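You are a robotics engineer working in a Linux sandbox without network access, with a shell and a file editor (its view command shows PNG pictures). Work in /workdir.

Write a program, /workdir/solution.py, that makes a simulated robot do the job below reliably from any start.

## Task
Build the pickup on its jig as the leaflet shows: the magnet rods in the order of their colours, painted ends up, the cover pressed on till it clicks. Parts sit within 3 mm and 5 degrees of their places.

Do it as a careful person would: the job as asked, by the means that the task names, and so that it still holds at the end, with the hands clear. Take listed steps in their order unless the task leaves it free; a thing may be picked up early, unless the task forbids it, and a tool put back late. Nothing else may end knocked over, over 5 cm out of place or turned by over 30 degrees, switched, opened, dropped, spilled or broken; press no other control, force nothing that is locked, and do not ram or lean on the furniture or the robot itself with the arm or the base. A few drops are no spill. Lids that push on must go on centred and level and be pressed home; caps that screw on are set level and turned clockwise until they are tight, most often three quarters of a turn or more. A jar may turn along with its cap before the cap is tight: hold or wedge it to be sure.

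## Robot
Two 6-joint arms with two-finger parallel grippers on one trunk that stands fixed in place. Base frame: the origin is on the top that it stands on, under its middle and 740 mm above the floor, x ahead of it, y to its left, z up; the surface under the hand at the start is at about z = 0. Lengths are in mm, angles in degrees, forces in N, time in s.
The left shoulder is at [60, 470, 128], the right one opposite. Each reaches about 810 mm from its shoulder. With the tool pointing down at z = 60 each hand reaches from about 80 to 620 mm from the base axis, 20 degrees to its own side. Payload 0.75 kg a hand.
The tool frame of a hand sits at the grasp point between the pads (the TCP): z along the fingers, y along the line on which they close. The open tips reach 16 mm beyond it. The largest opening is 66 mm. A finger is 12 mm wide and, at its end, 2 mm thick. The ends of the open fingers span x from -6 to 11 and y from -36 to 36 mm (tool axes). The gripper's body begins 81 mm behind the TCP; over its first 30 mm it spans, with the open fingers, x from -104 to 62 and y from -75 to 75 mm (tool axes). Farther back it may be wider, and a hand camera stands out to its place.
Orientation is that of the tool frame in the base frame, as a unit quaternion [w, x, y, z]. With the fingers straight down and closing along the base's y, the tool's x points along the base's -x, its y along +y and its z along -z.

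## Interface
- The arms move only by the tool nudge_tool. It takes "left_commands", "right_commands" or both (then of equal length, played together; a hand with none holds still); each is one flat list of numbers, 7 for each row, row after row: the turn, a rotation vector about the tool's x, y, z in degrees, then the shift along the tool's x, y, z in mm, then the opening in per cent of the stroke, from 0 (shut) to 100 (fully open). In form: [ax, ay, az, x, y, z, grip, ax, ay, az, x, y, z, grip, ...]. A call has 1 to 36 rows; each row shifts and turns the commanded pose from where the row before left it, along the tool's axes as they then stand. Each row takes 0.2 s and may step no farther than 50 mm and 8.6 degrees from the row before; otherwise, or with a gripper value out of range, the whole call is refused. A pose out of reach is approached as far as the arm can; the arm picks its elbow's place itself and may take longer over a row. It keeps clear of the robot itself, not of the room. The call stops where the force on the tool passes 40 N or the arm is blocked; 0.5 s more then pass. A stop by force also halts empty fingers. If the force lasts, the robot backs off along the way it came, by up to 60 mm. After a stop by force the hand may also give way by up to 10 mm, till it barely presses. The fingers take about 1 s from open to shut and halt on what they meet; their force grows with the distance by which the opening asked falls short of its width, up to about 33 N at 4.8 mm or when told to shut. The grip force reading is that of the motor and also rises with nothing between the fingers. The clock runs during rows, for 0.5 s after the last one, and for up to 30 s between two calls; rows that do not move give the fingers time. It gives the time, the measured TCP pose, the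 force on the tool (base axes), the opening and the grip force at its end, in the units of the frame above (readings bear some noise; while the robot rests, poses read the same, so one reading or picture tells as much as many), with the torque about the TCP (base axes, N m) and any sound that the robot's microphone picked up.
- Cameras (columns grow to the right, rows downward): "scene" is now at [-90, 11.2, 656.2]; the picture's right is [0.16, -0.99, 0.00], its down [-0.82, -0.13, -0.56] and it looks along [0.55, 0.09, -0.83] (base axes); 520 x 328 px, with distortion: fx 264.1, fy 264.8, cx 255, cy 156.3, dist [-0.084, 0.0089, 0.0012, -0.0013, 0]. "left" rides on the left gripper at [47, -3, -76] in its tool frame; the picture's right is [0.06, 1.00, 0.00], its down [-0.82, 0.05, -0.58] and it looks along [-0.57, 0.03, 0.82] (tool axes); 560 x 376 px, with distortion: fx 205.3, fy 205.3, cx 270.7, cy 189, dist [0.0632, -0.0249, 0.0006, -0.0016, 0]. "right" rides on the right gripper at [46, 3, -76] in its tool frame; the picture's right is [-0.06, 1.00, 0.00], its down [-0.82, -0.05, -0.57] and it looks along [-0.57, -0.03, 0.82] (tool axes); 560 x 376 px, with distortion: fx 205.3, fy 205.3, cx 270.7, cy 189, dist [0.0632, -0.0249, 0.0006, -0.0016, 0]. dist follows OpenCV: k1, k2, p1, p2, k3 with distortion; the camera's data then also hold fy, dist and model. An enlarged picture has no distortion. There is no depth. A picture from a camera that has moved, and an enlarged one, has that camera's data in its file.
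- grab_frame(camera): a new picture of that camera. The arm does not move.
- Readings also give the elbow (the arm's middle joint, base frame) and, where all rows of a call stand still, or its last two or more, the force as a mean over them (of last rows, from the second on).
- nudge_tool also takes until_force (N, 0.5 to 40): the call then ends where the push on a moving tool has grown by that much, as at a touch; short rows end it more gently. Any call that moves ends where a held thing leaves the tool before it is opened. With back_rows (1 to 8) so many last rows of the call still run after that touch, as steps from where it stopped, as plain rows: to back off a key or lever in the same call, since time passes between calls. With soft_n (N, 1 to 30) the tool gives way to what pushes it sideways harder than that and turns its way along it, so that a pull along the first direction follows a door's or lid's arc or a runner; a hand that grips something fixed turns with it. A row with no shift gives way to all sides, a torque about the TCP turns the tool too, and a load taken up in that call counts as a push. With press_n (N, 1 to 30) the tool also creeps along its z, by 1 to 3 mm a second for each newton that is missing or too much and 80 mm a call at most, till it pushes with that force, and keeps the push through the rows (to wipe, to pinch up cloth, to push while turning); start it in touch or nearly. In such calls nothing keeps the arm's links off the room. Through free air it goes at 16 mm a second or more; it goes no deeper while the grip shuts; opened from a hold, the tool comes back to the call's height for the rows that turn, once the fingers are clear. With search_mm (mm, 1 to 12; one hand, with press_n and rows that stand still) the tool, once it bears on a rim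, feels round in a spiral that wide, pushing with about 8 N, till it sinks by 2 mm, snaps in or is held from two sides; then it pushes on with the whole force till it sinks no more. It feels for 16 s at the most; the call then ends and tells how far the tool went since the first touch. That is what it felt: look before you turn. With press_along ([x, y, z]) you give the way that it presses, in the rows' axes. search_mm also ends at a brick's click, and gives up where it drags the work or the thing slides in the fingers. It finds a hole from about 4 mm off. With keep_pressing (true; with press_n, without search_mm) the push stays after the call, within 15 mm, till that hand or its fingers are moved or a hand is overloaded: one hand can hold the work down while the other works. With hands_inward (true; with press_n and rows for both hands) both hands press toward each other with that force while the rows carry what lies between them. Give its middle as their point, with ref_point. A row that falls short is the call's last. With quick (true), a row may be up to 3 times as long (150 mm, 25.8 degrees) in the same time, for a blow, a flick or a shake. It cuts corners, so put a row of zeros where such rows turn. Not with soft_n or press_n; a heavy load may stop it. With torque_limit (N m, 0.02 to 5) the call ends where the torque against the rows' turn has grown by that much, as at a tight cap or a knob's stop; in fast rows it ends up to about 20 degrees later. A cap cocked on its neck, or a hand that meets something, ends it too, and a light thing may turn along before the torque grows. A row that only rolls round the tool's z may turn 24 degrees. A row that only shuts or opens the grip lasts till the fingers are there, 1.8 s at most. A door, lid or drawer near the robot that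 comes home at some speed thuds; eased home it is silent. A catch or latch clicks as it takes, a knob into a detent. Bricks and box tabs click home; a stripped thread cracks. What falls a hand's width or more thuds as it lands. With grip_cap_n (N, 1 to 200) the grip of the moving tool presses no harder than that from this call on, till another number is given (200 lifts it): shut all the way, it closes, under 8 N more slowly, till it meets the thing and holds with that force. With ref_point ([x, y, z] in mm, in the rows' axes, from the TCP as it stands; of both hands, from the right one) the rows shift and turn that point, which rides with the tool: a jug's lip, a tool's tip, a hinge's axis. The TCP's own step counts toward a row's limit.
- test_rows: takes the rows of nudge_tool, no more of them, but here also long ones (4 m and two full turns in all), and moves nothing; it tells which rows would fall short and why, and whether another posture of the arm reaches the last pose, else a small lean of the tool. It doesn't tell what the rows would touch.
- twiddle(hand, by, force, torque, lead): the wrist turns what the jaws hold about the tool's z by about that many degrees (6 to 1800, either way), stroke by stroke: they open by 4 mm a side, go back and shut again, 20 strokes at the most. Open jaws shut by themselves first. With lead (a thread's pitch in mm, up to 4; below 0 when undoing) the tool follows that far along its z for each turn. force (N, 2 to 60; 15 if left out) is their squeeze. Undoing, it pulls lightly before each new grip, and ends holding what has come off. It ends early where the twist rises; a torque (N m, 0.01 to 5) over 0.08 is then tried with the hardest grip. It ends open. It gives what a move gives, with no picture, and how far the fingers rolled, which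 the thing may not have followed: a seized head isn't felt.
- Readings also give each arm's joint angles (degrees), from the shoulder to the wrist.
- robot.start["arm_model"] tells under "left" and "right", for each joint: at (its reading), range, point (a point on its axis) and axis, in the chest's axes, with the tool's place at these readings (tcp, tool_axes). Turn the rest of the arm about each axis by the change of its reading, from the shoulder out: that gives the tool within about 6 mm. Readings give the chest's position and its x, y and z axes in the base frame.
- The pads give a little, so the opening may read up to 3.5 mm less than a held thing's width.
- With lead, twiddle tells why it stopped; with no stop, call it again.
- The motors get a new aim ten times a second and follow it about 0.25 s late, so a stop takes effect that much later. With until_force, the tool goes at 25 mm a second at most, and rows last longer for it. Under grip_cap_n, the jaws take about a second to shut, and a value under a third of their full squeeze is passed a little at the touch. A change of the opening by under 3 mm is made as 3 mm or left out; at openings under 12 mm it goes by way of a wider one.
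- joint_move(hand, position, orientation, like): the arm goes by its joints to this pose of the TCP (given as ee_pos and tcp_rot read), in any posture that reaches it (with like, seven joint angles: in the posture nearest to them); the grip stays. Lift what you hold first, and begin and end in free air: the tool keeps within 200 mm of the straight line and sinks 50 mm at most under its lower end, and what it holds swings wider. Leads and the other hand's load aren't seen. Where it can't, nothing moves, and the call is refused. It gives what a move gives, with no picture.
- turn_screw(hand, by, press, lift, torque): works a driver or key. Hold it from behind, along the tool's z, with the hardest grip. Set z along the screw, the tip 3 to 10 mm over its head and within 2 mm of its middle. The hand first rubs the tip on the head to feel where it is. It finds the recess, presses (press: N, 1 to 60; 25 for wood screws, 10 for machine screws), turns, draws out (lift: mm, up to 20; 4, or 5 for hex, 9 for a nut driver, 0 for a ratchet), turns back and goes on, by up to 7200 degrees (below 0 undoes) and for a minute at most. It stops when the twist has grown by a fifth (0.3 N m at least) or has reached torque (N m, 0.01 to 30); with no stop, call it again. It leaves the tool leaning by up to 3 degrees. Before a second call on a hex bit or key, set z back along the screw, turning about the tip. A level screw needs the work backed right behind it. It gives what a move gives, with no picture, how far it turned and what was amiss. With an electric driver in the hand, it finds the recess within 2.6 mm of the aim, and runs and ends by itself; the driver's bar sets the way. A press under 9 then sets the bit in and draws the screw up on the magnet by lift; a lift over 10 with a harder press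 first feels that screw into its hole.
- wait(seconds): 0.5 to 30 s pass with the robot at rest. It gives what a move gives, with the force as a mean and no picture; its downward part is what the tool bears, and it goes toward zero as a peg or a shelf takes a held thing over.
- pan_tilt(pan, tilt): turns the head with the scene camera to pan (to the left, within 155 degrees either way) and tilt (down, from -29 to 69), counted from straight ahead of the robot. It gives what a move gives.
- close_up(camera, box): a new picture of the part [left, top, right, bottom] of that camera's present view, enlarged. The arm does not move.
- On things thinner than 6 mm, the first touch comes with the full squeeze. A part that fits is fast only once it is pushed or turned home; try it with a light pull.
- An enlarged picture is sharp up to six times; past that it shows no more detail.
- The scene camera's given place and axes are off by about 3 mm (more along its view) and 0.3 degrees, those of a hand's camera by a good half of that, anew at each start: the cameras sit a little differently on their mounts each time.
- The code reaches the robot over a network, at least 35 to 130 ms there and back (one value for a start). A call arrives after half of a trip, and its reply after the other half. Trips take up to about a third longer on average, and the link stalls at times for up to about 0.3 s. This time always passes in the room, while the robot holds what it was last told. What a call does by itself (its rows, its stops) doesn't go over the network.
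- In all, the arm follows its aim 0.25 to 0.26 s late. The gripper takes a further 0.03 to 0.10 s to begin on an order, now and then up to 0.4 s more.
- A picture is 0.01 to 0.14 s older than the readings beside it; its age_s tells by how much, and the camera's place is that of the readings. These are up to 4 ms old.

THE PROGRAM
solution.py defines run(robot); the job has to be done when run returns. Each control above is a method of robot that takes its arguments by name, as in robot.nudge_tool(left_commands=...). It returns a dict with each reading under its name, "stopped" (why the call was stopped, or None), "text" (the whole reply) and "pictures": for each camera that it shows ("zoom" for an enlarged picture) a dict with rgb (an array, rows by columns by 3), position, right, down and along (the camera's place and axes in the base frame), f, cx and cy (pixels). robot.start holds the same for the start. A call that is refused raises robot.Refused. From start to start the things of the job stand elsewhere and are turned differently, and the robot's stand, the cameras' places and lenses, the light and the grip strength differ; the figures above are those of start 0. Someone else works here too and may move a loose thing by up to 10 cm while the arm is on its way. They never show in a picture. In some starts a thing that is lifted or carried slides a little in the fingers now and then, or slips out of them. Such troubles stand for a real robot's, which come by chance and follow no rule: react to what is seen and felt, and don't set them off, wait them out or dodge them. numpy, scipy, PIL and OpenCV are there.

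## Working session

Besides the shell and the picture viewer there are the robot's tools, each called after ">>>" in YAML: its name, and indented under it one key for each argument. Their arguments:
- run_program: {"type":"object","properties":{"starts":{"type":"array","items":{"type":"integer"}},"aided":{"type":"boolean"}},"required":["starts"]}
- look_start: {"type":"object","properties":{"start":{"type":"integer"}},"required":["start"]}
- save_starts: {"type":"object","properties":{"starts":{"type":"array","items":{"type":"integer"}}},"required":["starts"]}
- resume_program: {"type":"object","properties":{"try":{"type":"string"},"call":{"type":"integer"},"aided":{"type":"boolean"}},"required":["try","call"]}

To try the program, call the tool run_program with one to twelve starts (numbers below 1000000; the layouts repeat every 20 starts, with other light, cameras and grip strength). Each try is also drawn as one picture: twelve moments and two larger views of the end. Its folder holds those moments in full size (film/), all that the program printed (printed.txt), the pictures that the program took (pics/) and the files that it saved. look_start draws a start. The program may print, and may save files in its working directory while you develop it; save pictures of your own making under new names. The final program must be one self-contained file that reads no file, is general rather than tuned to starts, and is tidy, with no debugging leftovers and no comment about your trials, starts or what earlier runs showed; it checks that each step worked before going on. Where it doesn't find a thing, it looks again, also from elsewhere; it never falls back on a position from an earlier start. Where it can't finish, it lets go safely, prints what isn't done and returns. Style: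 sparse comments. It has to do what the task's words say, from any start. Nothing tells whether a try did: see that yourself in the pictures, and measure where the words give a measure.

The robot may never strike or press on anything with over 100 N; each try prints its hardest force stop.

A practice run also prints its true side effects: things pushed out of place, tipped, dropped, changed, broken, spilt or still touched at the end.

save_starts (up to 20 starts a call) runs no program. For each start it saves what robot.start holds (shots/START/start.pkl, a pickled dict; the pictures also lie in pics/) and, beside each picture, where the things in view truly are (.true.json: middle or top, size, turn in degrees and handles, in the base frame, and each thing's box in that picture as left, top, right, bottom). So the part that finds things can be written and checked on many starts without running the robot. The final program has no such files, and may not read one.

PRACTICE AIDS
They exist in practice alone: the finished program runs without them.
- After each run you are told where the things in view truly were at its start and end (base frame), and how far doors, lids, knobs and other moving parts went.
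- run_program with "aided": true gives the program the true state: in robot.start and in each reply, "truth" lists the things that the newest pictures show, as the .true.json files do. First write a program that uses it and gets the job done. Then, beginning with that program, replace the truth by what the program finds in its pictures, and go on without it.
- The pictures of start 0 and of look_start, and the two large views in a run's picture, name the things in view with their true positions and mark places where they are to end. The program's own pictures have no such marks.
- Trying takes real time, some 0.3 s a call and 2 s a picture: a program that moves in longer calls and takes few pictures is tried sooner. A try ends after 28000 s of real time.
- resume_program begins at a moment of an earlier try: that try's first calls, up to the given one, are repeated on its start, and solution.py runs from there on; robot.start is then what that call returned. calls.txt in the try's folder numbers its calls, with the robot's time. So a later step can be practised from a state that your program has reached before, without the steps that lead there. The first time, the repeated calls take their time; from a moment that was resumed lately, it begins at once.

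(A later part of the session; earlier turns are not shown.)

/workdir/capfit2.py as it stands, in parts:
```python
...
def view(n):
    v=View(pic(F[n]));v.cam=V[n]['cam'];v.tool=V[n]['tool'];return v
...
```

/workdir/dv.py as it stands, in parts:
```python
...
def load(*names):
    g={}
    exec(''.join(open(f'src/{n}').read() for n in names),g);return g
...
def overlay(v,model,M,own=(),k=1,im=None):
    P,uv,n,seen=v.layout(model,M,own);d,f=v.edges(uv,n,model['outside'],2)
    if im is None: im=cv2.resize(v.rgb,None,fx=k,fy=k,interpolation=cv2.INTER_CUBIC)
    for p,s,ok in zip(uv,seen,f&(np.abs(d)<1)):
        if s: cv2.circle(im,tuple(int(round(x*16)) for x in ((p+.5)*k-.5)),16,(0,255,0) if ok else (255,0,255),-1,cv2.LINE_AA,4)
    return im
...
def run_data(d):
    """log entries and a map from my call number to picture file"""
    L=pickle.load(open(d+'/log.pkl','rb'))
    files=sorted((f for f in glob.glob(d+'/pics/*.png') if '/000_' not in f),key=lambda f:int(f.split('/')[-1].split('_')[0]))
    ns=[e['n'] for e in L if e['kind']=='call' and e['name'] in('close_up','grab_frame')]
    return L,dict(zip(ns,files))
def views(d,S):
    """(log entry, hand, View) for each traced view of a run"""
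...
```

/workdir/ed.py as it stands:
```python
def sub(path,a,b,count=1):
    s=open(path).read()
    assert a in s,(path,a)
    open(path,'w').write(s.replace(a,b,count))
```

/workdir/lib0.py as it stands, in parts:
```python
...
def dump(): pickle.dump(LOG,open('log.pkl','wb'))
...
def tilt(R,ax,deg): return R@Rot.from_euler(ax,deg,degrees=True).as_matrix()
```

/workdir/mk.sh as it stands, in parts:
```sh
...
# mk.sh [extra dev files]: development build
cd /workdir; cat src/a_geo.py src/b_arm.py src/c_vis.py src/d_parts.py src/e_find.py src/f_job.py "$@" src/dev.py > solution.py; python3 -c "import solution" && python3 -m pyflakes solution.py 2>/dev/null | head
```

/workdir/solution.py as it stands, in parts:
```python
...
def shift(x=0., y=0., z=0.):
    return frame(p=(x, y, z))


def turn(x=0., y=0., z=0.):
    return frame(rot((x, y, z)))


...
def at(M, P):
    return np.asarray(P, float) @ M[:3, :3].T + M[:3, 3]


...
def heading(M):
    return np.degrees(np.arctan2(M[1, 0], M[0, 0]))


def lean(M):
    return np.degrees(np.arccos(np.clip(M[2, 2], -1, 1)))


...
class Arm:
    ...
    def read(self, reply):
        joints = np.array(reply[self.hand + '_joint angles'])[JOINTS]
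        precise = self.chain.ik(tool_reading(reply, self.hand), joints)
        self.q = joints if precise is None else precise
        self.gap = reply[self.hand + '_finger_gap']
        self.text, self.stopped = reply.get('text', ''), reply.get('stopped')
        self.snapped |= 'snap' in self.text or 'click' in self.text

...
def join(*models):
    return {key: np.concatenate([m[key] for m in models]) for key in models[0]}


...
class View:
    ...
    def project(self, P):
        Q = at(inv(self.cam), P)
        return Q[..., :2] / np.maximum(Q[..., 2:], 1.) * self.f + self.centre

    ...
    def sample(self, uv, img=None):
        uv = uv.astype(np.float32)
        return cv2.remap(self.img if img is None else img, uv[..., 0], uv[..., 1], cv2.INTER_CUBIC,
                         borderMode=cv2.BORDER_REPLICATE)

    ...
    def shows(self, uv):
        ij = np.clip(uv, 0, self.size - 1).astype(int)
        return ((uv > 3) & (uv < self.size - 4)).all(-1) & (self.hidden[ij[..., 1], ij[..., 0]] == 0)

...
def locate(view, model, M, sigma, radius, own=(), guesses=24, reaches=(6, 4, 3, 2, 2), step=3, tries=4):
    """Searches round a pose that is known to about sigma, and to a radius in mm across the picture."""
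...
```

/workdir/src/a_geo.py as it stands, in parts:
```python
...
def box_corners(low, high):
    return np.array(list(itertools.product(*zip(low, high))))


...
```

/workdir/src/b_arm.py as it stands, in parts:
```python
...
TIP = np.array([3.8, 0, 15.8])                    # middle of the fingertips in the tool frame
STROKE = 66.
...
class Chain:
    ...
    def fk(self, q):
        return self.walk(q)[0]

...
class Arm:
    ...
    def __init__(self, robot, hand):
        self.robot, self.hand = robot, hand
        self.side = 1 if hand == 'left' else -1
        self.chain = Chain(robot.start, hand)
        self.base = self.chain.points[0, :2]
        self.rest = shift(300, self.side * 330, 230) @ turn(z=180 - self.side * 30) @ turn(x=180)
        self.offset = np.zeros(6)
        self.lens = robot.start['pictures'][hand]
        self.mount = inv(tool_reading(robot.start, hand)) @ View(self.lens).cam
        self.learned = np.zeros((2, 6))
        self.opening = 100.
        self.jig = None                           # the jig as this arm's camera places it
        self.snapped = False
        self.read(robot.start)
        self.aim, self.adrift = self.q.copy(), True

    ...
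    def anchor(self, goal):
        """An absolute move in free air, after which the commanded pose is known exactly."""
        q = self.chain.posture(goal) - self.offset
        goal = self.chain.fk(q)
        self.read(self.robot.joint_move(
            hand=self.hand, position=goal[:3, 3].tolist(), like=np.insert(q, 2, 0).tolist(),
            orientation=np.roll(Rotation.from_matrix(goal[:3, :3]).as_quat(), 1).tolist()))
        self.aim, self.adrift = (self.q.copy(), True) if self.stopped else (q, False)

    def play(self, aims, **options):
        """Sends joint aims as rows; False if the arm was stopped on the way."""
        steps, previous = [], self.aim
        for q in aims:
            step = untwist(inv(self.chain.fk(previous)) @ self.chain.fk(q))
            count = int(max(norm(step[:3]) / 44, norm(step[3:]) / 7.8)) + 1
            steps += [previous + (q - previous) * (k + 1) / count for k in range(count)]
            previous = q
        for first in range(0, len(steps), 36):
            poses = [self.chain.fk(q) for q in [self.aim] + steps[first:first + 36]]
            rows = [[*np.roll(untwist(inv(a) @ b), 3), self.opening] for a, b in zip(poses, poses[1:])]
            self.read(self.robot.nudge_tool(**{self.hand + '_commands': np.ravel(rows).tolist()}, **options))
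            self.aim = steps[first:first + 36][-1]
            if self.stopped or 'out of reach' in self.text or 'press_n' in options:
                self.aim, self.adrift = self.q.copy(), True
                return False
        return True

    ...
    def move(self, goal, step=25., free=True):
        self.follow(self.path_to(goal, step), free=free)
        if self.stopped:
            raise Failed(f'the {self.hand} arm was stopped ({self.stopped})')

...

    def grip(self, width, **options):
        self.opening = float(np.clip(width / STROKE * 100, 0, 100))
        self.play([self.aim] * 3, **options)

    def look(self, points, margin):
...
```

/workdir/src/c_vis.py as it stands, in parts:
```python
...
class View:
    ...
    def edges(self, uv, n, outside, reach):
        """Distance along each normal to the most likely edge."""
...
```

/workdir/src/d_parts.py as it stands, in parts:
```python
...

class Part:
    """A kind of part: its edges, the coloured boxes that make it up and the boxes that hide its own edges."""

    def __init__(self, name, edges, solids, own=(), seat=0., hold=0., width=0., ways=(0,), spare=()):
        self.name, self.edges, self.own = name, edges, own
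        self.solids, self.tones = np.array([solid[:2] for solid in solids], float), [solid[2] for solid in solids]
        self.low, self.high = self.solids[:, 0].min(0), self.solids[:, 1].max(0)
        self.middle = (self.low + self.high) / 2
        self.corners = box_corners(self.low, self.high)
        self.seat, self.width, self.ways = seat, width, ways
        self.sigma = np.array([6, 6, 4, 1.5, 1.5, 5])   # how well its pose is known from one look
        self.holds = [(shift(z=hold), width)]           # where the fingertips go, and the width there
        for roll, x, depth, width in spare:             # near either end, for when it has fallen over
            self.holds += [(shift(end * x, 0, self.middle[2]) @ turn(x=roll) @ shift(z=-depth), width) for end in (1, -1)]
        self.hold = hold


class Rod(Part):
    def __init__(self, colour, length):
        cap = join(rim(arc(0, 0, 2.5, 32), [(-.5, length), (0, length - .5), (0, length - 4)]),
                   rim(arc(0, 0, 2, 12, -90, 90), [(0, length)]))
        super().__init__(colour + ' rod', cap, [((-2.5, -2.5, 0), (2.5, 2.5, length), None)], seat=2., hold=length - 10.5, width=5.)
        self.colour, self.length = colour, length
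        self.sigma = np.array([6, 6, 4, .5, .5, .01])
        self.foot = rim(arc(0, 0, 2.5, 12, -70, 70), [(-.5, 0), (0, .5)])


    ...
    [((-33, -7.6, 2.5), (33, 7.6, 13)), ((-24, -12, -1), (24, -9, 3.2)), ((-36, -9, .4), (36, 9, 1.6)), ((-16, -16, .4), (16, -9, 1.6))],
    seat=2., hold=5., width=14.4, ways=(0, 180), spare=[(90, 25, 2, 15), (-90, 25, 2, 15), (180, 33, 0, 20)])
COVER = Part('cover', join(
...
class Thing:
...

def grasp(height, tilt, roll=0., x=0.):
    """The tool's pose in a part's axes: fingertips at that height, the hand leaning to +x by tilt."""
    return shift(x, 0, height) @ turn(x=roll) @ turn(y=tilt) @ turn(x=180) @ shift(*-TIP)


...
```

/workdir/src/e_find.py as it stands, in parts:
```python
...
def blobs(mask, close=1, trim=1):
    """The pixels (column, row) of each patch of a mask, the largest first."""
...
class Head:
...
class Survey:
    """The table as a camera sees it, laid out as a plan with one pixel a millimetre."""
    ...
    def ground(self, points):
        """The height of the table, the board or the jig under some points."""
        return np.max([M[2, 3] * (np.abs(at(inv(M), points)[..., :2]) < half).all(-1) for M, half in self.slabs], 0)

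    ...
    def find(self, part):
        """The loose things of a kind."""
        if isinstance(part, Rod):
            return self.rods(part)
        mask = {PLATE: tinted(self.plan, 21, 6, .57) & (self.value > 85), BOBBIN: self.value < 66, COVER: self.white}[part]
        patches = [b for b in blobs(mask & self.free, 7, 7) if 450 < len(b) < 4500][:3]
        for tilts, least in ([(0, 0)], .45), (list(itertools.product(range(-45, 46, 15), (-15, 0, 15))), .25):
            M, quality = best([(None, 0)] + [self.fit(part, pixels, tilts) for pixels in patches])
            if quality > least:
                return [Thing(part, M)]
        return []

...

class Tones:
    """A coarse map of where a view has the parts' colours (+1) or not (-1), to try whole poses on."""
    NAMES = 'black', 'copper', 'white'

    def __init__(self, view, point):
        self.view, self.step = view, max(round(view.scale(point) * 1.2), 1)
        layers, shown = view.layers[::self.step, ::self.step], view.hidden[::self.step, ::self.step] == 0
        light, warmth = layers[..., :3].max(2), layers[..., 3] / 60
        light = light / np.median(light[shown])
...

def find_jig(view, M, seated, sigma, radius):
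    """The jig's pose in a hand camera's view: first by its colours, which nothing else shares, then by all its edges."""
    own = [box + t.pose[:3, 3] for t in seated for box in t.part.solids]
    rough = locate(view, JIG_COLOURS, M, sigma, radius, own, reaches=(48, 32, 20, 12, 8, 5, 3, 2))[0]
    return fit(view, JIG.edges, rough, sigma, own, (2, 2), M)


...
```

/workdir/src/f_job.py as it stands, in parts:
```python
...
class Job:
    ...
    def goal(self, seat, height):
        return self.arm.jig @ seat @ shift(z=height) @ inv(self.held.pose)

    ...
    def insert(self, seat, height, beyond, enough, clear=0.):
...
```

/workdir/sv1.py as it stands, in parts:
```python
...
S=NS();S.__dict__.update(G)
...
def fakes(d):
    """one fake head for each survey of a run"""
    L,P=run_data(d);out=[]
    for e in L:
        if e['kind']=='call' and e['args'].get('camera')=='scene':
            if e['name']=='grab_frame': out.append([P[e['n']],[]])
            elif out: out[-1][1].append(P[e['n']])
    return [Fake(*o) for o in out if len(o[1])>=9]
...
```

```bash
cd /workdir && cat src/f_job.py | tail -n +421; cat src/dev.py; cat src/x_drop.py
```

```text
        except (Failed, robot.Refused) as trouble:
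            print('Not done:', trouble)

# ---------------------------------------------------------------- dev only
import pickle, traceback, os
np.set_printoptions(precision=2, suppress=True, linewidth=200)
LOG = []
class Spy:
    def __init__(s, robot):
        s.r, s.start, s.Refused, s.n, s.t = robot, robot.start, robot.Refused, 0, 0.
        s.last = robot.start
    def __getattr__(s, name):
        f = getattr(s.r, name)
        def g(**k):
            s.n += 1
            r = f(**k)
            s.t = r.get('time_s', s.t); s.last = r
            LOG.append(dict(kind='call', n=s.n, name=name, args=k, reply={a: b for a, b in r.items() if a != 'pictures'}))
            extra = [l for l in r.get('text', '').split('\n') if l and not l.startswith(('left_', 'right_', 'chest', 'head', 'time_s', 'left joints', 'right joints'))]
            if (extra and name not in ('close_up', 'grab_frame')) or r.get('stopped'): say('   !!', name, r.get('stopped'), ' | '.join(extra)[:400])
            return r
        return g
SPY = OUT = None
def say(*a):
    print('[%d %.0fs]' % (SPY.n, SPY.t), *[round(float(x), 2) if isinstance(x, (float, np.floating)) else x for x in a], file=OUT, flush=True)
def note(tag, **k):
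    LOG.append(dict(kind=tag, n=SPY.n, **k))
def snap(tag, v, *items):
    im = v.rgb.copy()
    for model, M, own in items:
        P, uv, n, seen = v.layout(model, M, own); d, f = v.edges(uv, n, model['outside'], 2)
        for p, s, ok in zip(uv, seen, f & (np.abs(d) < 1)):
            if s: cv2.circle(im, tuple(int(round(x * 16)) for x in p), 14, (0, 255, 0) if ok else (255, 0, 255), -1, cv2.LINE_AA, 4)
    cv2.imwrite('o%04d_%s.jpg' % (SPY.n, tag), im[..., ::-1], [cv2.IMWRITE_JPEG_QUALITY, 88])
    note('view', name=tag, cam=v.cam, tool=getattr(v, 'tool', None), poses=[i[1] for i in items], blocks=v.blocks)
def trace(tag, *a):
    if a and isinstance(a[0], View):
        v, part, M, F, q = a
        say(tag, part.name, untwist(inv(M) @ F), q)
        snap(tag + '_' + part.name.split()[0], v, (part.edges, F, part.own))
        LOG[-1].update(prior=M, part=part.name, hidden=np.packbits(v.hidden))
    else:
        say(tag, *a)
        if tag.isupper(): print(SPY.n, tag, *[round(float(x), 1) if isinstance(x, (float, np.floating)) else np.round(x, 1) if isinstance(x, np.ndarray) else x for x in a], file=BRIEF, flush=True)
def truth(name):
    return [t for t in SPY.last.get('truth') or [] if name in t['name']]
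_run = run
def run(robot):
    global SPY, OUT, BRIEF
    BRIEF = open('brief.txt', 'w')
    OUT = open('say.txt', 'w')
    SPY = Spy(robot)
    try:
        _run(SPY)
        print('END', SPY.n, SPY.t, file=BRIEF, flush=True)
    except Exception:
        say(traceback.format_exc()); print(traceback.format_exc()[-300:])
    finally:
        pickle.dump(LOG, open('log.pkl', 'wb'))

# dev: lets the held part slip out at a random moment
DROPS = dict(bobbin=3, cover=2, plate=0)
ONLY = (PLATE, BOBBIN, COVER)
def drop_build(self):
    rng = np.random.default_rng(int(abs(sum(self.robot.start['left_joint angles'])) * 100))
    job, left, fuse = self, dict(DROPS), [None]
    play = Arm.play
    def dropping(arm, aims, **o):
        if job.held is not None and arm.opening == 0 and left.get(job.held.part.name, 0) and job.holds():
            if fuse[0] is None:
                fuse[0] = rng.choice([2, 2, 3, 3, 4, 4, 5])
            fuse[0] -= 1
            if fuse[0] < 0:
                fuse[0] = None
                left[job.held.part.name] -= 1
                Arm.play = play
                try:
                    if norm(arm.chain.fk(aims[-1])[:2, 3] - arm.chain.fk(arm.q)[:2, 3]) > 40:
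                        arm.play(aims[:max(1, int(len(aims) * rng.uniform(.4, .8)))])
                    else:
                        arm.move(shift(*rng.normal(0, 6, 2), rng.uniform(3, 10)) @ arm.pose() @ turn(y=rng.normal(0, 4)) @ turn(x=rng.normal(0, 4)))
                    trace('DROP', job.held.part.name, at(inv(job.jig), (arm.pose() @ job.held.pose)[:3, 3]))
                    arm.opening = (job.held.part.width + 8) / STROKE * 100
                    arm.play([arm.aim] * 3)
                finally:
                    Arm.play = dropping
                raise Failed('dropped')
        return play(arm, aims, **o)
    Arm.play = dropping
    look_round = Job.look_round
    def looking(s, *a):
        look_round(s, *a)
        for t in s.robot.grab_frame(camera='scene').get('truth') or []:
            if ('bobbin' in t['name'] or 'cover' in t['name'] or 'plate' in t['name']):
                note('truth', truth=t)
                if t['tilt'] > 2: trace('TRUTH', t['name'], t['centre'], t['yaw'], t['tilt'])
    Job.look_round = looking
    for arm in self.arms:
        arm.anchor(arm.rest)
    for part in ONLY:
        self.persist(self.fit_part, part, shift(0, 0, part.seat))
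Job.build = drop_build
```

```bash
cd /workdir && cat ff.py; echo ------; cat sv1.py; echo ------; cat dv.py; echo -----; cat ed.py; echo ----; cat rep.py; ls runs/021_start17 | head -20
```

```text
from dv import *
import solution as S, time, multiprocessing as mp
from sv1 import fakes
TR=[];S.trace=lambda *a:TR.append(a)
def one(d):
    out=[];L,P=run_data(d);F=fakes(d)
    sv=S.Survey(S.Head(F[0],56),350,None,[])
    done=set()
    for e,h,v in views(d,S):
        if not e['name'].startswith('see') or e['part'] not in('bobbin','cover'): continue
        T=[x for x in L if x['kind']=='truth' and x['n']<e['n'] and e['part'] in x['truth']['name']]
        if not T or T[-1]['n'] in done or e['n']-T[-1]['n']>16: continue
        t=T[-1]['truth'];done.add(T[-1]['n'])
        if t['tilt']<3 and len(sys.argv)<3: continue
        part=dict(bobbin=S.BOBBIN,cover=S.COVER)[e['part']];t0=time.time()
        M,q=S.find_fallen(v,part,e['prior'],sv.ground)
        im=cv2.resize(overlay(v,part.edges,M,part.own),(448,300));cv2.putText(im,'%s/%d %.2f'%(d[14:],e['n'],q),(5,20),0,.7,(255,255,0),2)
        out.append((f"{d[5:]} {e['n']} {e['part']} tilt {t['tilt']} -> {S.lean(M):.0f} off {(S.at(M,part.middle)-t['centre']).round()} q {q:.2f} {' '.join('%.0f:%.2f*%.2f/%.0f'%a[1:] for a in sorted(TR[-10:],key=lambda a:-a[2]*a[3])[:4])} {time.time()-t0:.0f}s".replace('np.float64',''),im))
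    return out
if __name__=='__main__':
    cv2.setNumThreads(1)
    R=sum(mp.Pool(2).map(one,sorted(glob.glob(sys.argv[1]))),[])
    for r in R: print(r[0])
    ims=[r[1] for r in R];pickle.dump(ims,open('/tmp/ff.pkl','wb'))
    ims=ims[::max(1,len(ims)//12)][:16];ims+=[0*ims[0]]*(-len(ims)%4)
    cv2.imwrite('/tmp/a.png',np.vstack([np.hstack(ims[i:i+4]) for i in range(0,len(ims),4)])[...,::-1])
------
from dv import *
import time
G=load('a_geo.py','b_arm.py','c_vis.py','d_parts.py','e_find.py')
class NS: pass
S=NS();S.__dict__.update(G)
DIRS=sorted(glob.glob('runs/00[45]_start*'),key=lambda d:int(d.split('start')[1]))
TR=[]
G['trace']=lambda *a:TR.append(a)
class Fake:
    """renders close-ups out of the saved ones"""
    def __init__(s,scene,zooms):
        s.scene=pic(scene);s.V=[S.View(s.scene)]+[S.View(pic(f)) for f in sorted(zooms,key=lambda f:json.load(open(f[:-3]+'json'))['f'])]
    def pan_tilt(s,**k): pass
    def grab_frame(s,**k): return dict(pictures=dict(scene=s.scene))
    def close_up(s,camera,box):
        p=s.scene;k=520/(box[2]-box[0]);f=p['f']*k;c=(np.array([p['cx'],p['cy']])-box[:2])*k
        u,v=np.meshgrid(np.arange(520.),np.arange(327.));d=np.stack([(u-c[0])/f,(v-c[1])/f],-1)
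        out=np.zeros((327,520,3),np.float32)
        for w in s.V:
            uv=d*w.f+w.centre;ok=w.shows(uv);out[ok]=w.sample(uv,w.rgb.astype(np.float32))[ok]
        return dict(pictures=dict(zoom=dict(p,rgb=np.clip(out,0,255).astype(np.uint8),f=f,cx=c[0],cy=c[1],dist=None)))
def fakes(d):
    """one fake head for each survey of a run"""
    L,P=run_data(d);out=[]
    for e in L:
        if e['kind']=='call' and e['args'].get('camera')=='scene':
            if e['name']=='grab_frame': out.append([P[e['n']],[]])
            elif out: out[-1][1].append(P[e['n']])
    return [Fake(*o) for o in out if len(o[1])>=9]
if __name__=='__main__':
  ims=[]
  for d in ([DIRS[int(a)] for a in sys.argv[1:]] or DIRS):
    t0=time.time();T=json.load(open(d+'/truth.json'));TR.clear()
    s=S.Survey(S.Head(Fake(d+'/pics/003_scene.png',glob.glob(d+'/pics/00[4-9]_zoom.png')),56),350,None,[]);out=[d[9:],''.join(c[0] for c in s.order())]
    J=s.jig;tj=[t for t in T if 'jig' in t['name']][0];e0=J[:2,3]-tj['centre'][:2]
    tl=[t for t in T if 'leaflet' in t['name']][0];out+=['leaf',S.at(S.inv(s.leaflet),tl['centre']+np.r_[e0,0])[:2].round(),round(S.heading(s.leaflet),1),tl['yaw']]
    out+=['jig',e0.round(),round(S.heading(J)+90,1)]
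    for part in (S.PLATE,S.BOBBIN,S.COVER):
        t=[t for t in T if part.name in t['name']][0];n=len(TR)
        f=s.find(part)
        if not f: out+=['\n   MISSING',part.name];continue
        M=f[0].pose;c=S.at(M,(part.low+part.high)/2);da=(S.heading(M)-t['yaw']+180)%360-180
        if part is not S.BOBBIN: da=(da+90)%180-90
        out+=['|',part.name[0],(c-t['centre']-np.r_[e0,0]).round().astype(int).tolist(),round(da),[round(float(a[-1]),2) for a in TR[n:]]]
    for rod in S.RODS.values():
        ts=[t for t in T if t['name'].startswith(dict(red='short',yellow='medium',blue='long')[rod.colour])]
        f=s.rods(rod)
        if len(f)!=len(ts): out+=[rod.colour[0]+str(len(f))+'/'+str(len(ts))]
        for x in f:
            e=min((x.pose[:3,3]-np.r_[t['centre'][:2]+e0,t['foot_top_z'][0]] for t in ts),key=S.norm)
            if S.norm(e)>3.5: out+=[e.round(),x.pose[:3,3].round()]
    print(*out)
------
import pickle,json,glob,sys
import numpy as np, cv2
np.set_printoptions(precision=2,suppress=True,linewidth=200)
def load(*names):
    g={}
    exec(''.join(open(f'src/{n}').read() for n in names),g);return g
def pic(path):
    p=json.load(open(path.replace('.png','.json')));p['rgb']=cv2.imread(path)[...,::-1].copy();return p
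def qR(q):
    from scipy.spatial.transform import Rotation as Rot
    return Rot.from_quat([q[1],q[2],q[3],q[0]]).as_matrix()
def overlay(v,model,M,own=(),k=1,im=None):
    P,uv,n,seen=v.layout(model,M,own);d,f=v.edges(uv,n,model['outside'],2)
    if im is None: im=cv2.resize(v.rgb,None,fx=k,fy=k,interpolation=cv2.INTER_CUBIC)
    for p,s,ok in zip(uv,seen,f&(np.abs(d)<1)):
        if s: cv2.circle(im,tuple(int(round(x*16)) for x in ((p+.5)*k-.5)),16,(0,255,0) if ok else (255,0,255),-1,cv2.LINE_AA,4)
    return im
from mont import mont
def run_data(d):
    """log entries and a map from my call number to picture file"""
    L=pickle.load(open(d+'/log.pkl','rb'))
    files=sorted((f for f in glob.glob(d+'/pics/*.png') if '/000_' not in f),key=lambda f:int(f.split('/')[-1].split('_')[0]))
    ns=[e['n'] for e in L if e['kind']=='call' and e['name'] in('close_up','grab_frame')]
    return L,dict(zip(ns,files))
def views(d,S):
    """(log entry, hand, View) for each traced view of a run"""
    L,P=run_data(d);cam={e['n']:e['args']['camera'] for e in L if e['kind']=='call' and e['name'] in('close_up','grab_frame')}
    for e in L:
        if e['kind']=='view' and e['n'] in P:
            v=S.View(pic(P[e['n']]));v.cam=e['cam'];v.tool=e['tool'];v.blocks=e['blocks']
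            if 'hidden' in e: v.hidden=np.unpackbits(e['hidden'])[:v.hidden.size].reshape(v.hidden.shape)
            yield e,cam[e['n']],v
-----
def sub(path,a,b,count=1):
    s=open(path).read()
    assert a in s,(path,a)
    open(path,'w').write(s.replace(a,b,count))
----
import sys,glob,re
import numpy as np
pk={}
for d in sorted(glob.glob(sys.argv[1]+'_start*')):
    b=open(d+'/brief.txt').read().split('\n');s=open(d+'/say.txt').read().split('\n')
    seq=''
    for l in b:
        w=l.split()
        if len(w)<2: continue
        if w[1]=='PLAN': seq+=' '+w[2][:2]+':'
        if w[1]=='PECK': seq+='.'
        if w[1]=='PRESS': seq+='P' if 'True' in l else 'p'
        if w[1]=='FAILED': seq+=' [%s %s]'%(w[0],' '.join(w[2:])[:70])
        if w[1].isupper() and w[1] not in('PLAN','PECK','PRESS','FAILED','CHECK','SURVEY'): seq+=' <%s %s>'%(w[0],' '.join(w[1:])[:40])
        if w[0]=='END': seq+=' END '+w[2]
    print(d[5:],seq,open(d+'/printed.txt').read().strip()[-200:])
    for l in s:
        if '] held' in l:
            v=[float(x) for x in l.split('[')[2].split(']')[0].split()]
            if sum(x*x for x in v[:3])>float(sys.argv[2] if len(sys.argv)>2 else 2.2)**2: print('      ',l)
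        if '!!' in l and 'heard: snap' not in l: print('      ',l[:200])
brief.txt
calls.txt
film
film.png
log.pkl
o0014_survey_plate.jpg
o0015_survey_bobbin.jpg
o0016_survey_cover.jpg
o0020_jig_jig.jpg
o0022_jig_jig.jpg
o0024_jig_jig.jpg
o0027_see_plate.jpg
o0029_see_plate.jpg
o0031_see_plate.jpg
o0035_held_plate.jpg
o0038_base_jig.jpg
o0038_held_plate.jpg
o0040_base_jig.jpg
o0040_held_plate.jpg
o0046_base_jig.jpg
```

```bash
cd /workdir && grep -h PLAN runs/017_*/brief.txt runs/018_*/brief.txt | head -12; grep -h PLAN runs/021_*/brief.txt | head -60; for d in runs/021_*; do echo $d; grep -h "TRUTH\|DROP" $d/brief.txt | uniq -f1; done
```

```text
17 PLAN plate [126.3 208.4  18. ] 4.0 left 180.0 12 0 180.0
61 PLAN bobbin [202.1 199.2   9. ] 3.4 left 180.0 12 0 180.0
89 PLAN red rod [ 250.5 -253.7    0. ] 4.2 right -135.0 12 0 0.0
134 PLAN red rod [266.8  80.3   9. ] 5.8 left 120.0 12 0 180.0
167 PLAN yellow rod [ 161.  -159.6    9. ] 4.6 right -105.0 12 0 0.0
197 PLAN yellow rod [ 278.3 -226.2    9. ] 3.6 right -135.0 12 0 0.0
225 PLAN blue rod [ 136.  -177.5    9. ] 3.4 right -105.0 12 0 0.0
253 PLAN blue rod [195.9 -81.6   9. ] 4.5 right -105.0 12 0 0.0
283 PLAN cover [281.1 253.3   9. ] 4.4 left 180.0 12 0 180.0
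19 PLAN plate [229.1 217.9  18. ] 4.4 left 180.0 12 0 180.0
65 PLAN bobbin [366.  115.7   9. ] 5.4 left 0.0 12 0 0.0
91 PLAN red rod [179.5 -13.7   9. ] 5.3 left 105.0 12 0 180.0
17 PLAN plate [234.1 165.4  18. ] 0.0 5.6 left [-0.  4.  0.]
47 PLAN bobbin [413.4   1.7   9. ] 0.0 7.2 right [-0. 12.  0.]
91 PLAN bobbin [334.4  -0.5   9. ] 0.0 33.3 left [  -6.2   28.  -177.1]
112 PLAN bobbin [328.6  -0.    9. ] 0.0 57.1 right [ 17.9 -11.9  -1.9]
133 PLAN bobbin [328.4  -0.1   9. ] 0.0 59.2 right [ 17.9 -11.9  -1.9]
154 PLAN bobbin [333.4  -0.5   9. ] 0.0 40.4 left [18.   4.   0.6]
17 PLAN plate [233.4 212.7  18. ] 0.0 4.7 left [-0. 12.  0.]
51 PLAN bobbin [405.4 -67.1   9. ] 0.0 6.6 right [-0. 12.  0.]
97 PLAN bobbin [332.2  38.3   9. ] 0.0 43.4 left [   6.2  -28.  -177.1]
118 PLAN bobbin [331.3  38.3   9. ] 0.0 51.0 left [18.   4.   0.6]
121 PLAN bobbin [301.1  44.2   9.5] 61.6 358.8 left [ 18.4  27.7 175. ]
125 PLAN bobbin [314.6  68.1  14.7] 130.3 1584.7 left [17.9 11.9  1.9]
17 PLAN plate [132.3 214.3  18. ] 0.0 5.0 left [-0.  4.  0.]
48 PLAN bobbin [276.2  26.2   9. ] 0.0 5.3 left [-18.8  -0.  179. ]
90 PLAN bobbin [203.6  56.1  23. ] 0.0 16.2 right [  18.6  -18.6 -176.8]
118 PLAN bobbin [204.  56.  23.] 0.0 13.3 left [  6.3  -0.  179.9]
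139 PLAN bobbin [207.9  55.9  23. ] 0.0 11.0 right [-0.  4.  0.]
160 PLAN bobbin [203.8  56.2  23. ] 0.0 18.2 right [  18.7   -9.3 -178.1]
17 PLAN plate [131.1 154.9  18. ] 0.0 5.4 left [-0.  4.  0.]
53 PLAN bobbin [266.1  40.3   9. ] 0.0 5.1 left [-18.8  -0.  179. ]
91 PLAN bobbin [175.2 -28.1  37. ] 0.0 5.9 right [-0. 12.  0.]
17 PLAN plate [229.2 213.6  18. ] 0.0 4.8 left [-0. 12.  0.]
52 PLAN bobbin [291.6 259.9   9. ] 0.0 3.8 left [-0. 12.  0.]
75 PLAN bobbin [317.5 190.9   9. ] 0.0 7.6 left [-18.8  -0.  179. ]
113 PLAN bobbin [260.5  42.4  23. ] 0.0 25.5 right [   6.3   -9.4 -179.4]
123 PLAN bobbin [262.9  41.4  35.3] 40.3 5.8 right [-0. 12.  0.]
160 PLAN bobbin [198.5  39.8   9. ] 0.0 9.9 right [ -6.3  -0.  179.9]
181 PLAN bobbin [196.7  39.8   9. ] 0.0 10.4 left [-0. 12.  0.]
17 PLAN plate [125.5 213.   18. ] 0.0 5.0 left [-0.  4.  0.]
53 PLAN bobbin [201.3 203.9   9. ] 0.0 3.5 left [-18.8  -0.  179. ]
91 PLAN bobbin [208.5 128.5   9. ] 0.0 7.4 left [-18.8  -0.  179. ]
94 PLAN bobbin [199.8 120.3  22.7] 25.2 6.1 left [-18.8  -0.  179. ]
114 PLAN cover [280.6 257.8   9. ] 0.0 4.3 left [-0.  4.  0.]
188 PLAN cover [249.  144.9   9. ] 0.0 7.8 left [-0.  4.  0.]
258 PLAN cover [129.3  42.3  23. ] 0.0 10.0 right [-0.  4.  0.]
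286 PLAN cover [129.2  42.3  23. ] 0.0 12.0 right [-0.  4.  0.]
314 PLAN cover [129.3  42.3  23. ] 0.0 13.2 left [-0.  4.  0.]
18 PLAN plate [130.1 207.4  18. ] 0.0 5.0 left [-0.  4.  0.]
57 PLAN bobbin [318.6   7.3   9. ] 0.0 5.6 left [-18.8  -0.  179. ]
100 PLAN bobbin [178.3  32.3  37. ] 0.0 6.5 right [-0. 12.  0.]
148 PLAN bobbin [201.8  40.9  23. ] 0.0 20.2 left [-17.9  11.9  -1.9]
170 PLAN bobbin [201.9  41.1  23. ] 0.0 22.2 left [-17.9  11.9  -1.9]
192 PLAN bobbin [202.1  40.7  23. ] 0.0 20.9 right [  18.4  -27.7 -175. ]
17 PLAN plate [228.8 208.1  18. ] 0.0 4.8 left [-0. 12.  0.]
51 PLAN bobbin [374.3 -52.5   9. ] 0.0 6.6 right [-0. 12.  0.]
97 PLAN bobbin [302.7  36.4  23. ] 0.0 8.3 left [ -6.3  -0.  179.9]
118 PLAN bobbin [302.5  36.6  23. ] 0.0 10.4 left [ -6.3  -0.  179.9]
139 PLAN bobbin [302.4  36.5  23. ] 0.0 11.5 right [ -6.3  -0.  179.9]
160 PLAN bobbin [302.5  36.6  23. ] 0.0 12.4 left [ -6.3  -0.  179.9]
runs/021_start15
67 DROP bobbin [-4.9 19.1 45.1]
91 TRUTH wound bobbin [328.0, -6.0, 17.0] -90.0 175
runs/021_start17
73 DROP bobbin [10.5  8.6 44.8]
97 TRUTH wound bobbin [328.0, 36.0, 17.0] -90.0 175
runs/021_start18
65 DROP bobbin [-11.4   8.7  18. ]
90 TRUTH wound bobbin [205.0, 52.0, 37.0] -89.0 103
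runs/021_start19
68 DROP bobbin [ 7.4  1.5 50.4]
111 DROP bobbin [ 4.7 10.  57.3]
133 TRUTH wound bobbin [223.0, -16.0, 22.0] -90.0 109
runs/021_start4
90 DROP bobbin [  3.1 -11.3  47. ]
113 TRUTH wound bobbin [256.0, 39.0, 39.0] -89.0 40
136 DROP bobbin [  3.  -24.5  56.9]
160 TRUTH wound bobbin [201.0, 38.0, 17.0] -89.0 180
runs/021_start5
67 DROP bobbin [-79.1  29.4  47.1]
91 TRUTH wound bobbin [201.0, 123.0, 31.0] -110.0 26
109 DROP bobbin [ 0.2 -0.2 52.8]
127 DROP cover [-99.7  79.4  44.5]
200 DROP cover [ 1.  -3.  44.9]
258 TRUTH white pickup cover [139.0, 40.0, 30.0] 92.0 180
runs/021_start7
18 TRUTH white pickup cover [332.0, 258.0, 14.0] -106.0 23
75 DROP bobbin [ 6.9  1.9 19.9]
100 TRUTH wound bobbin [172.0, 34.0, 48.0] -91.0 5
100 TRUTH white pickup cover [332.0, 258.0, 14.0] -106.0 23
123 DROP bobbin [-6.6  0.6 34.1]
148 TRUTH wound bobbin [205.0, 43.0, 37.0] -93.0 103
148 TRUTH white pickup cover [332.0, 258.0, 14.0] -106.0 23
170 TRUTH wound bobbin [205.0, 43.0, 37.0] -93.0 103
170 TRUTH white pickup cover [332.0, 258.0, 14.0] -106.0 23
192 TRUTH wound bobbin [205.0, 43.0, 37.0] -93.0 103
192 TRUTH white pickup cover [332.0, 258.0, 14.0] -106.0 23
runs/021_start9
73 DROP bobbin [ 1.2  1.6 50.7]
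97 TRUTH wound bobbin [306.0, 39.0, 37.0] -88.0 103
```

```bash
cd /workdir && cp -r src src_022a && python3 - <<'E'
from ed import sub
s=open('src/e_find.py').read()
a=s.index('class Tones:');b=s.index('def find_jig(')
new='''def likeness(view, part, M):
    """The share of a part's bulk that shows in its colours."""
    lattice = np.array(list(itertools.product(np.linspace(.05, .95, 12), (.2, .5, .8), (.2, .5, .8))))
    uv = view.project(at(M, [low + lattice * (high - low) for low, high in part.solids]))
    pixels = view.sample(uv, view.layers)[view.shows(uv)]
    light, warmth = pixels[:, :3].max(1) / np.median(view.img.max(2)[view.hidden == 0]), pixels[:, 3] / 60
    tones = dict(black=(light < .8) & (np.abs(warmth) < .25), copper=warmth > .6, white=(light > .9) & (np.abs(warmth) < .35))
    return np.any([tones[tone] for tone in part.tones], 0).sum() / max(len(pixels), 1)


def find_fallen(view, part, M):
    """A fit for each way that a part may have rolled; M gives no more than its middle and the way its length runs."""
    middle = shift(*at(M, part.middle))
    return [locate(view, part.edges, middle @ turn(z=heading(M) + yaw) @ turn(x=roll) @ shift(*-part.middle),
                   (20, 20, 14, 20, 20, 8), 30, part.own, 150, tries=6) for yaw in part.ways for roll in range(0, 360, 30)]


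'''
open('src/e_find.py','w').write(s[:a]+new+s[b:])
E
./mk.sh; cat > ff.py <<'E'
from dv import *
import solution as S, time, multiprocessing as mp
from sv1 import fakes
TR=[];S.trace=lambda *a:TR.append(a)
def one(d):
    out=[];L,P=run_data(d);F=fakes(d)
    sv=S.Survey(S.Head(F[0],56),350,None,[])
    done=set()
    for e,h,v in views(d,S):
        if not e['name'].startswith('see') or e['part'] not in('bobbin','cover'): continue
        T=[x for x in L if x['kind']=='truth' and x['n']<e['n'] and e['part'] in x['truth']['name']]
        if not T or T[-1]['n'] in done or e['n']-T[-1]['n']>16: continue
        t=T[-1]['truth'];done.add(T[-1]['n'])
        if t['tilt']<3 and len(sys.argv)<3: continue
        part=dict(bobbin=S.BOBBIN,cover=S.COVER)[e['part']];t0=time.time()
        C=[]
        for M,q in S.find_fallen(v,part,e['prior']):
            pts=S.at(M,part.solids.reshape(-1,3)*[.8,.6,1]);sunk=(sv.ground(pts)-pts[:,2]).max()
            C.append((M,q,S.likeness(v,part,M),sunk))
        C.sort(key=lambda c:-c[1]*min(c[2]/.7,1)/(1+(max(c[3]-4,0)/8)**2));M,q=C[0][:2]
        im=cv2.resize(overlay(v,part.edges,M,part.own),(448,300));cv2.putText(im,'%s/%d %.2f'%(d[14:],e['n'],q),(5,20),0,.7,(255,255,0),2)
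        out.append((f"{d[9:]} {e['n']} {e['part']} tilt {t['tilt']} off {(S.at(M,part.middle)-t['centre']).round()} "+' '.join('%.0f:%.2f*%.2f/%.0f'%(S.lean(c[0]),*c[1:]) for c in C[:4])+f" {time.time()-t0:.0f}s",im))
    return out
if __name__=='__main__':
    cv2.setNumThreads(1)
    R=sum(mp.Pool(2).map(one,sorted(glob.glob(sys.argv[1]))),[])
    for r in R: print(r[0])
    ims=[r[1] for r in R];pickle.dump(ims,open('/tmp/ff.pkl','wb'))
    ims=ims[::max(1,len(ims)//12)][:16];ims+=[0*ims[0]]*(-len(ims)%4)
    cv2.imwrite('/tmp/a.png',np.vstack([np.hstack(ims[i:i+4]) for i in range(0,len(ims),4)])[...,::-1])
E
time OMP_NUM_THREADS=1 python3 ff.py 'runs/021_start*'
```

```text
start15 94 bobbin tilt 175 off [6. 2. 0.] 178:0.88*0.94/-1 178:0.87*0.94/-1 178:0.86*0.94/-1 177:0.67*0.71/-0 12s
start15 115 bobbin tilt 175 off [ 4.  6. -0.] 176:0.89*0.92/-1 177:0.88*0.92/-1 177:0.85*0.93/-1 177:0.75*0.78/0 11s
start15 136 bobbin tilt 175 off [ 4.  6. -0.] 177:0.89*0.93/-1 176:0.88*0.93/-1 177:0.85*0.93/-1 177:0.73*0.77/-0 11s
start15 157 bobbin tilt 175 off [6. 3. 0.] 178:0.86*0.94/-1 177:0.85*0.94/-1 179:0.79*0.94/-1 177:0.67*0.71/-0 11s
start17 100 bobbin tilt 175 off [ 2.  7. -1.] 178:0.81*0.94/1 177:0.80*0.95/1 177:0.62*0.72/2 168:0.44*0.79/2 12s
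start17 121 bobbin tilt 175 off [ 4.  6. -1.] 179:0.81*0.97/1 179:0.79*0.96/1 179:0.76*0.96/1 179:0.73*0.72/1 11s
start18 100 bobbin tilt 103 off [ 2. -2. -2.] 103:0.74*0.99/-0 103:0.62*0.55/1 1:0.36*0.91/4 130:0.32*0.95/0 11s
start18 121 bobbin tilt 103 off [-10.   5.  -4.] 82:0.52*0.84/-1 74:0.47*0.89/6 130:0.39*0.87/4 9:0.37*0.93/-11 11s
start18 142 bobbin tilt 103 off [  3. -16. -15.] 109:0.48*0.86/6 71:0.40*0.70/6 78:0.52*0.70/9 11:0.35*0.77/2 11s
start18 163 bobbin tilt 103 off [-11.  -8.   5.] 86:0.66*0.77/-11 86:0.74*0.83/8 20:0.33*0.78/3 154:0.35*0.67/4 12s
start4 123 bobbin tilt 40 off [-2. 10. -8.] 85:0.73*0.65/-3 40:0.62*0.94/-4 40:0.62*0.94/-4 125:0.45*0.89/-8 11s
start4 163 bobbin tilt 180 off [-1.  2. -2.] 179:0.81*0.94/2 179:0.80*0.94/1 179:0.79*0.94/1 6:0.44*0.98/2 12s
start4 184 bobbin tilt 180 off [ 2.  2. -1.] 180:0.77*0.97/0 180:0.72*0.97/0 179:0.69*0.72/1 171:0.62*0.73/-0 11s
start5 94 bobbin tilt 26 off [ 8.  6. -9.] 90:0.58*0.89/-6 161:0.42*0.70/-5 18:0.40*0.93/-4 24:0.39*0.93/-4 12s
start5 317 cover tilt 180 off [-1. -3. -5.] 68:0.88*0.40/6 71:0.74*0.40/1 179:0.84*0.27/-1 179:0.84*0.27/-0 4s
start7 110 bobbin tilt 5 off [ 1. -1. -0.] 4:0.68*0.91/-3 71:0.51*0.94/6 8:0.46*0.92/-5 3:0.46*0.92/-4 12s
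start7 151 bobbin tilt 103 off [ 1. -2. -1.] 103:0.82*0.97/-2 103:0.80*0.97/-2 102:0.65*0.98/2 104:0.42*0.93/1 12s
start7 173 bobbin tilt 103 off [ 1. -2. -1.] 103:0.77*0.97/-2 102:0.63*0.98/2 84:0.41*0.97/6 106:0.47*0.97/8 12s
start7 195 bobbin tilt 103 off [ 1.  0. -1.] 103:0.79*0.97/-1 98:0.69*0.96/-10 102:0.65*0.98/2 80:0.46*0.95/5 12s
start9 100 bobbin tilt 103 off [-13.  -6.   9.] 80:0.76*0.91/-5 94:0.49*0.96/-1 112:0.47*0.75/-5 110:0.46*0.88/5 12s
start9 121 bobbin tilt 103 off [-1. -5. -1.] 103:0.82*0.97/-2 80:0.73*0.92/-5 92:0.60*0.94/-0 72:0.52*0.93/2 12s
start9 142 bobbin tilt 103 off [-14.  -3.   8.] 82:0.65*0.71/-14 108:0.42*0.97/5 75:0.38*0.70/5 128:0.38*0.88/5 12s
start9 163 bobbin tilt 103 off [-1. -5. -1.] 103:0.83*0.97/-3 80:0.79*0.89/-5 73:0.59*0.86/1 112:0.51*0.73/-2 12s
real	2m21.113s
user	4m35.093s
sys	0m0.905s
```

```bash
cd /workdir && python3 - <<'E'
import pickle,numpy as np,cv2
ims=pickle.load(open('/tmp/ff.pkl','rb'))
sel=[ims[i] for i in (14,13,19,20,10,7)]
cv2.imwrite('/tmp/a.png',np.vstack([np.hstack(sel[:3]),np.hstack(sel[3:])])[...,::-1])
E
```

```text
(no output)
```

View /tmp/a.png

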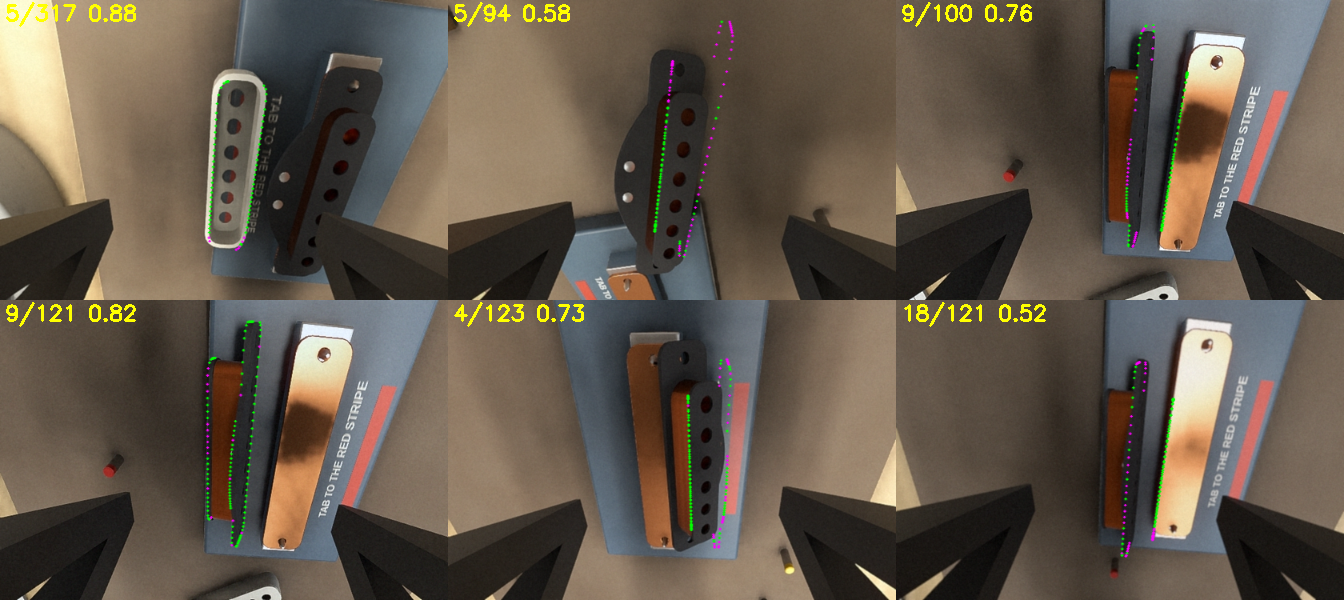

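```bash
cd /workdir && python3 - <<'E'
from ed import sub
# ---- parts
s=open('src/d_parts.py').read()
a=s.index('class Part:');b=s.index('class Rod(')
s=s[:a]+'''Hold = collections.namedtuple('Hold', 'pose width')   # where the fingertips go, with z towards the hand


class Part:
    """A kind of part: its edges, the coloured boxes that make it up and the boxes that hide its own edges."""

    def __init__(self, name, edges, solids, own=(), seat=0., hold=0., width=0., symmetry=180, spare=()):
        self.name, self.edges, self.own, self.seat = name, edges, own, seat
        self.solids, self.tones = np.array([solid[:2] for solid in solids], float), [solid[2] for solid in solids]
        self.low, self.high = self.solids[:, 0].min(0), self.solids[:, 1].max(0)
        self.middle = (self.low + self.high) / 2
        self.corners = box_corners(self.low, self.high)
        self.turns, self.ways = range(0, 360, symmetry), range(0, symmetry, 180)   # yaws that look alike, and unlike
        self.sigma = np.array([6, 6, 4, 1.5, 1.5, 5])   # how well its pose is known from one look
        self.holds = [Hold(turn(z=yaw) @ shift(z=hold), width) for yaw in self.ways]
        self.spare = [Hold(shift(z=self.middle[2]) @ turn(x=roll) @ turn(z=yaw) @ shift(-x, 0, -depth), width)
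                      for roll, x, depth, width in spare for yaw in (0, 180)]   # near an end, for when it has fallen over


'''+s[b:]
open('src/d_parts.py','w').write(s)
sub('src/d_parts.py',"""        super().__init__(colour + ' rod', cap, [((-2.5, -2.5, 0), (2.5, 2.5, length), None)], seat=2., hold=length - 10.5, width=5.)""",
"""        super().__init__(colour + ' rod', cap, [((-2.5, -2.5, 0), (2.5, 2.5, length), None)],
                         seat=2., hold=length - 10.5, width=5., symmetry=15)""")
sub('src/d_parts.py',"width=14.4, ways=(0, 180), spare","width=14.4, symmetry=360, spare")
sub('src/d_parts.py','''def grasp(height, tilt, roll=0., x=0.):
    """The tool's pose in a part's axes: fingertips at that height, the hand leaning to +x by tilt."""
    return shift(x, 0, height) @ turn(x=roll) @ turn(y=tilt) @ turn(x=180) @ shift(*-TIP)
''','''def grasp(tilt, roll=0.):
    """The tool's pose with the fingertips at the origin, pointing down, the hand leaning to +x by tilt."""
    return turn(x=roll) @ turn(y=tilt) @ turn(x=180) @ shift(*-TIP)
''')
# ---- arm
sub('src/b_arm.py','''        goal = self.chain.fk(q)
        self.read(self.robot.joint_move(
            hand=self.hand, position=goal[:3, 3].tolist(), like=np.insert(q, 2, 0).tolist(),
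            orientation=np.roll(Rotation.from_matrix(goal[:3, :3]).as_quat(), 1).tolist()))
''','''        reading = self.chain.fk(q)
        try:
            self.read(self.robot.joint_move(
                hand=self.hand, position=reading[:3, 3].tolist(), like=np.insert(q, 2, 0).tolist(),
                orientation=np.roll(Rotation.from_matrix(reading[:3, :3]).as_quat(), 1).tolist()))
        except self.robot.Refused:
            return self.move(goal, 12)
''')
sub('src/b_arm.py','''    def grip(self, width, **options):
        self.opening = float(np.clip(width / STROKE * 100, 0, 100))
        self.play([self.aim] * 3, **options)
''','''    def grip(self, opening):
        self.opening = opening
        self.play([self.aim] * 3)
''')
sub('src/b_arm.py',"self.opening = 100.","self.opening = STROKE                     # goes out with the next move")
sub('src/b_arm.py',"3), self.opening] for a, b","3), self.opening / STROKE * 100] for a, b")
# ---- find
sub('src/e_find.py',"""        patches = [b for b in blobs(mask & self.free, 7, 7) if 450 < len(b) < 4500][:3]
        for tilts, least in ([(0, 0)], .45), (list(itertools.product(range(-45, 46, 15), (-15, 0, 15))), .25):
""","""        askew = list(itertools.product((*range(-45, 46, 15), 100, 180, 260), (-15, 0, 15)))
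        for close, tilts, least in (7, [(0, 0)], .45), (15, askew, .25):
            patches = [b for b in blobs(mask & self.free, close, 7) if 450 < len(b) < 4500][:3]
""")
sub('src/e_find.py',"white=(light > .9)","white=(light > .8)")
E
cat > sv2.py <<'E'
from sv1 import *
for d in sorted(glob.glob(sys.argv[1])):
    L,P=run_data(d);F=fakes(d)
    s0=S.Survey(S.Head(F[0],56),350,None,[])
    grabs=[e['n'] for e in L if e['kind']=='call' and e['name']=='pan_tilt']
    for f,n in zip(F,grabs):
        T=[x['truth'] for x in L if x['kind']=='truth' and n<x['n']<n+30]
        for t in T:
            if t['tilt']<3 or 'plate' in t['name']: continue
            part=S.BOBBIN if 'bobbin' in t['name'] else S.COVER
            try:
                seated=[S.Thing(S.PLATE,np.eye(4))]*(n>30)+[S.Thing(S.BOBBIN,S.shift(z=2))]*(part is S.COVER and n>200)
                s=S.Survey(S.Head(f,56),350,s0.jig,seated);TR.clear();r=s.find(part)
            except S.Failed as x: print(d,n,x);continue
            print(d[9:],n,part.name,t['tilt'],[((S.at(x.pose,part.middle)-t['centre']).round(),round((S.heading(x.pose)-t['yaw']+90)%180-90)) for x in r],[round(float(a[-1]),2) for a in TR])
E
OMP_NUM_THREADS=1 python3 sv2.py 'runs/021_start*'
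```

```text
start15 76 bobbin 175 [(array([ 4.,  5., -0.]), 0)] [0.39, 0.7]
start15 97 bobbin 175 [(array([ 4.,  6., -0.]), 0)] [0.37, 0.73]
start15 118 bobbin 175 [(array([ 4.,  6., -0.]), 0)] [0.36, 0.74]
start15 139 bobbin 175 [(array([ 4.,  6., -0.]), 0)] [0.38, 0.75]
start17 82 bobbin 175 [(array([ 3.,  2., -0.]), 0)] [0.41, 0.76]
start17 103 bobbin 175 [(array([ 4.,  2., -0.]), 0)] [0.4, 0.73]
start18 75 bobbin 103 [(array([ 4.,  4., -6.]), 0)] [0.28, 0.74]
start18 103 bobbin 103 [(array([ 4.,  5., -6.]), 0)] [0.29, 0.78]
start18 124 bobbin 103 [(array([ 4.,  5., -6.]), 0)] [0.26, 0.72]
start18 145 bobbin 103 [(array([ 4.,  5., -6.]), 0)] [0.3, 0.78]
start19 120 bobbin 109 [] []
start19 158 bobbin 109 [] []
start19 196 bobbin 109 [] []
start4 99 bobbin 40 [(array([-1.,  3., -8.]), 1)] [0.45]
start4 145 bobbin 180 [(array([ 5.,  2., -0.]), 0)] [0.43, 0.43]
start4 166 bobbin 180 [(array([ 5.,  2., -0.]), 0)] [0.41, 0.43]
start5 76 bobbin 26 [(array([  3.,   7., -14.]), 5)] [0.35, 0.43]
start5 245 cover 180 [(array([-10.,   2.,   0.]), 0)] [0.53]
start5 273 cover 180 [(array([-10.,   2.,   0.]), 0)] [0.53]
start5 301 cover 180 [(array([-10.,   2.,   0.]), 0)] [0.54]
start7 3 cover 23 [(array([-2., -4.,  2.]), 0)] [0.35, 0.88]
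start7 85 bobbin 5 [(array([ 1., -2., -4.]), 3)] [0.59]
start7 85 cover 23 [(array([ 4., -0., -7.]), 1)] [0.41, 0.83]
start7 132 bobbin 103 [(array([-4., -2., -6.]), 1)] [0.2, 0.65]
start7 132 cover 23 [(array([ 4., -0., -7.]), 1)] [0.42, 0.88]
start7 154 bobbin 103 [(array([ 2., -2., -6.]), 1)] [0.19, 0.75]
start7 154 cover 23 [(array([ 4., -0., -7.]), 1)] [0.38, 0.84]
start7 176 bobbin 103 [(array([-4., -2., -6.]), 1)] [0.25, 0.65]
start7 176 cover 23 [(array([ 4., -0., -7.]), 1)] [0.42, 0.85]
start9 82 bobbin 103 [(array([ 2., -2., -6.]), -1)] [0.26, 0.67]
start9 103 bobbin 103 [(array([ 1., -2., -6.]), -1)] [0.25, 0.69]
start9 124 bobbin 103 [(array([ 1., -2., -6.]), -1)] [0.23, 0.71]
start9 145 bobbin 103 [(array([ 1., -2., -6.]), -1)] [0.24, 0.7]
```

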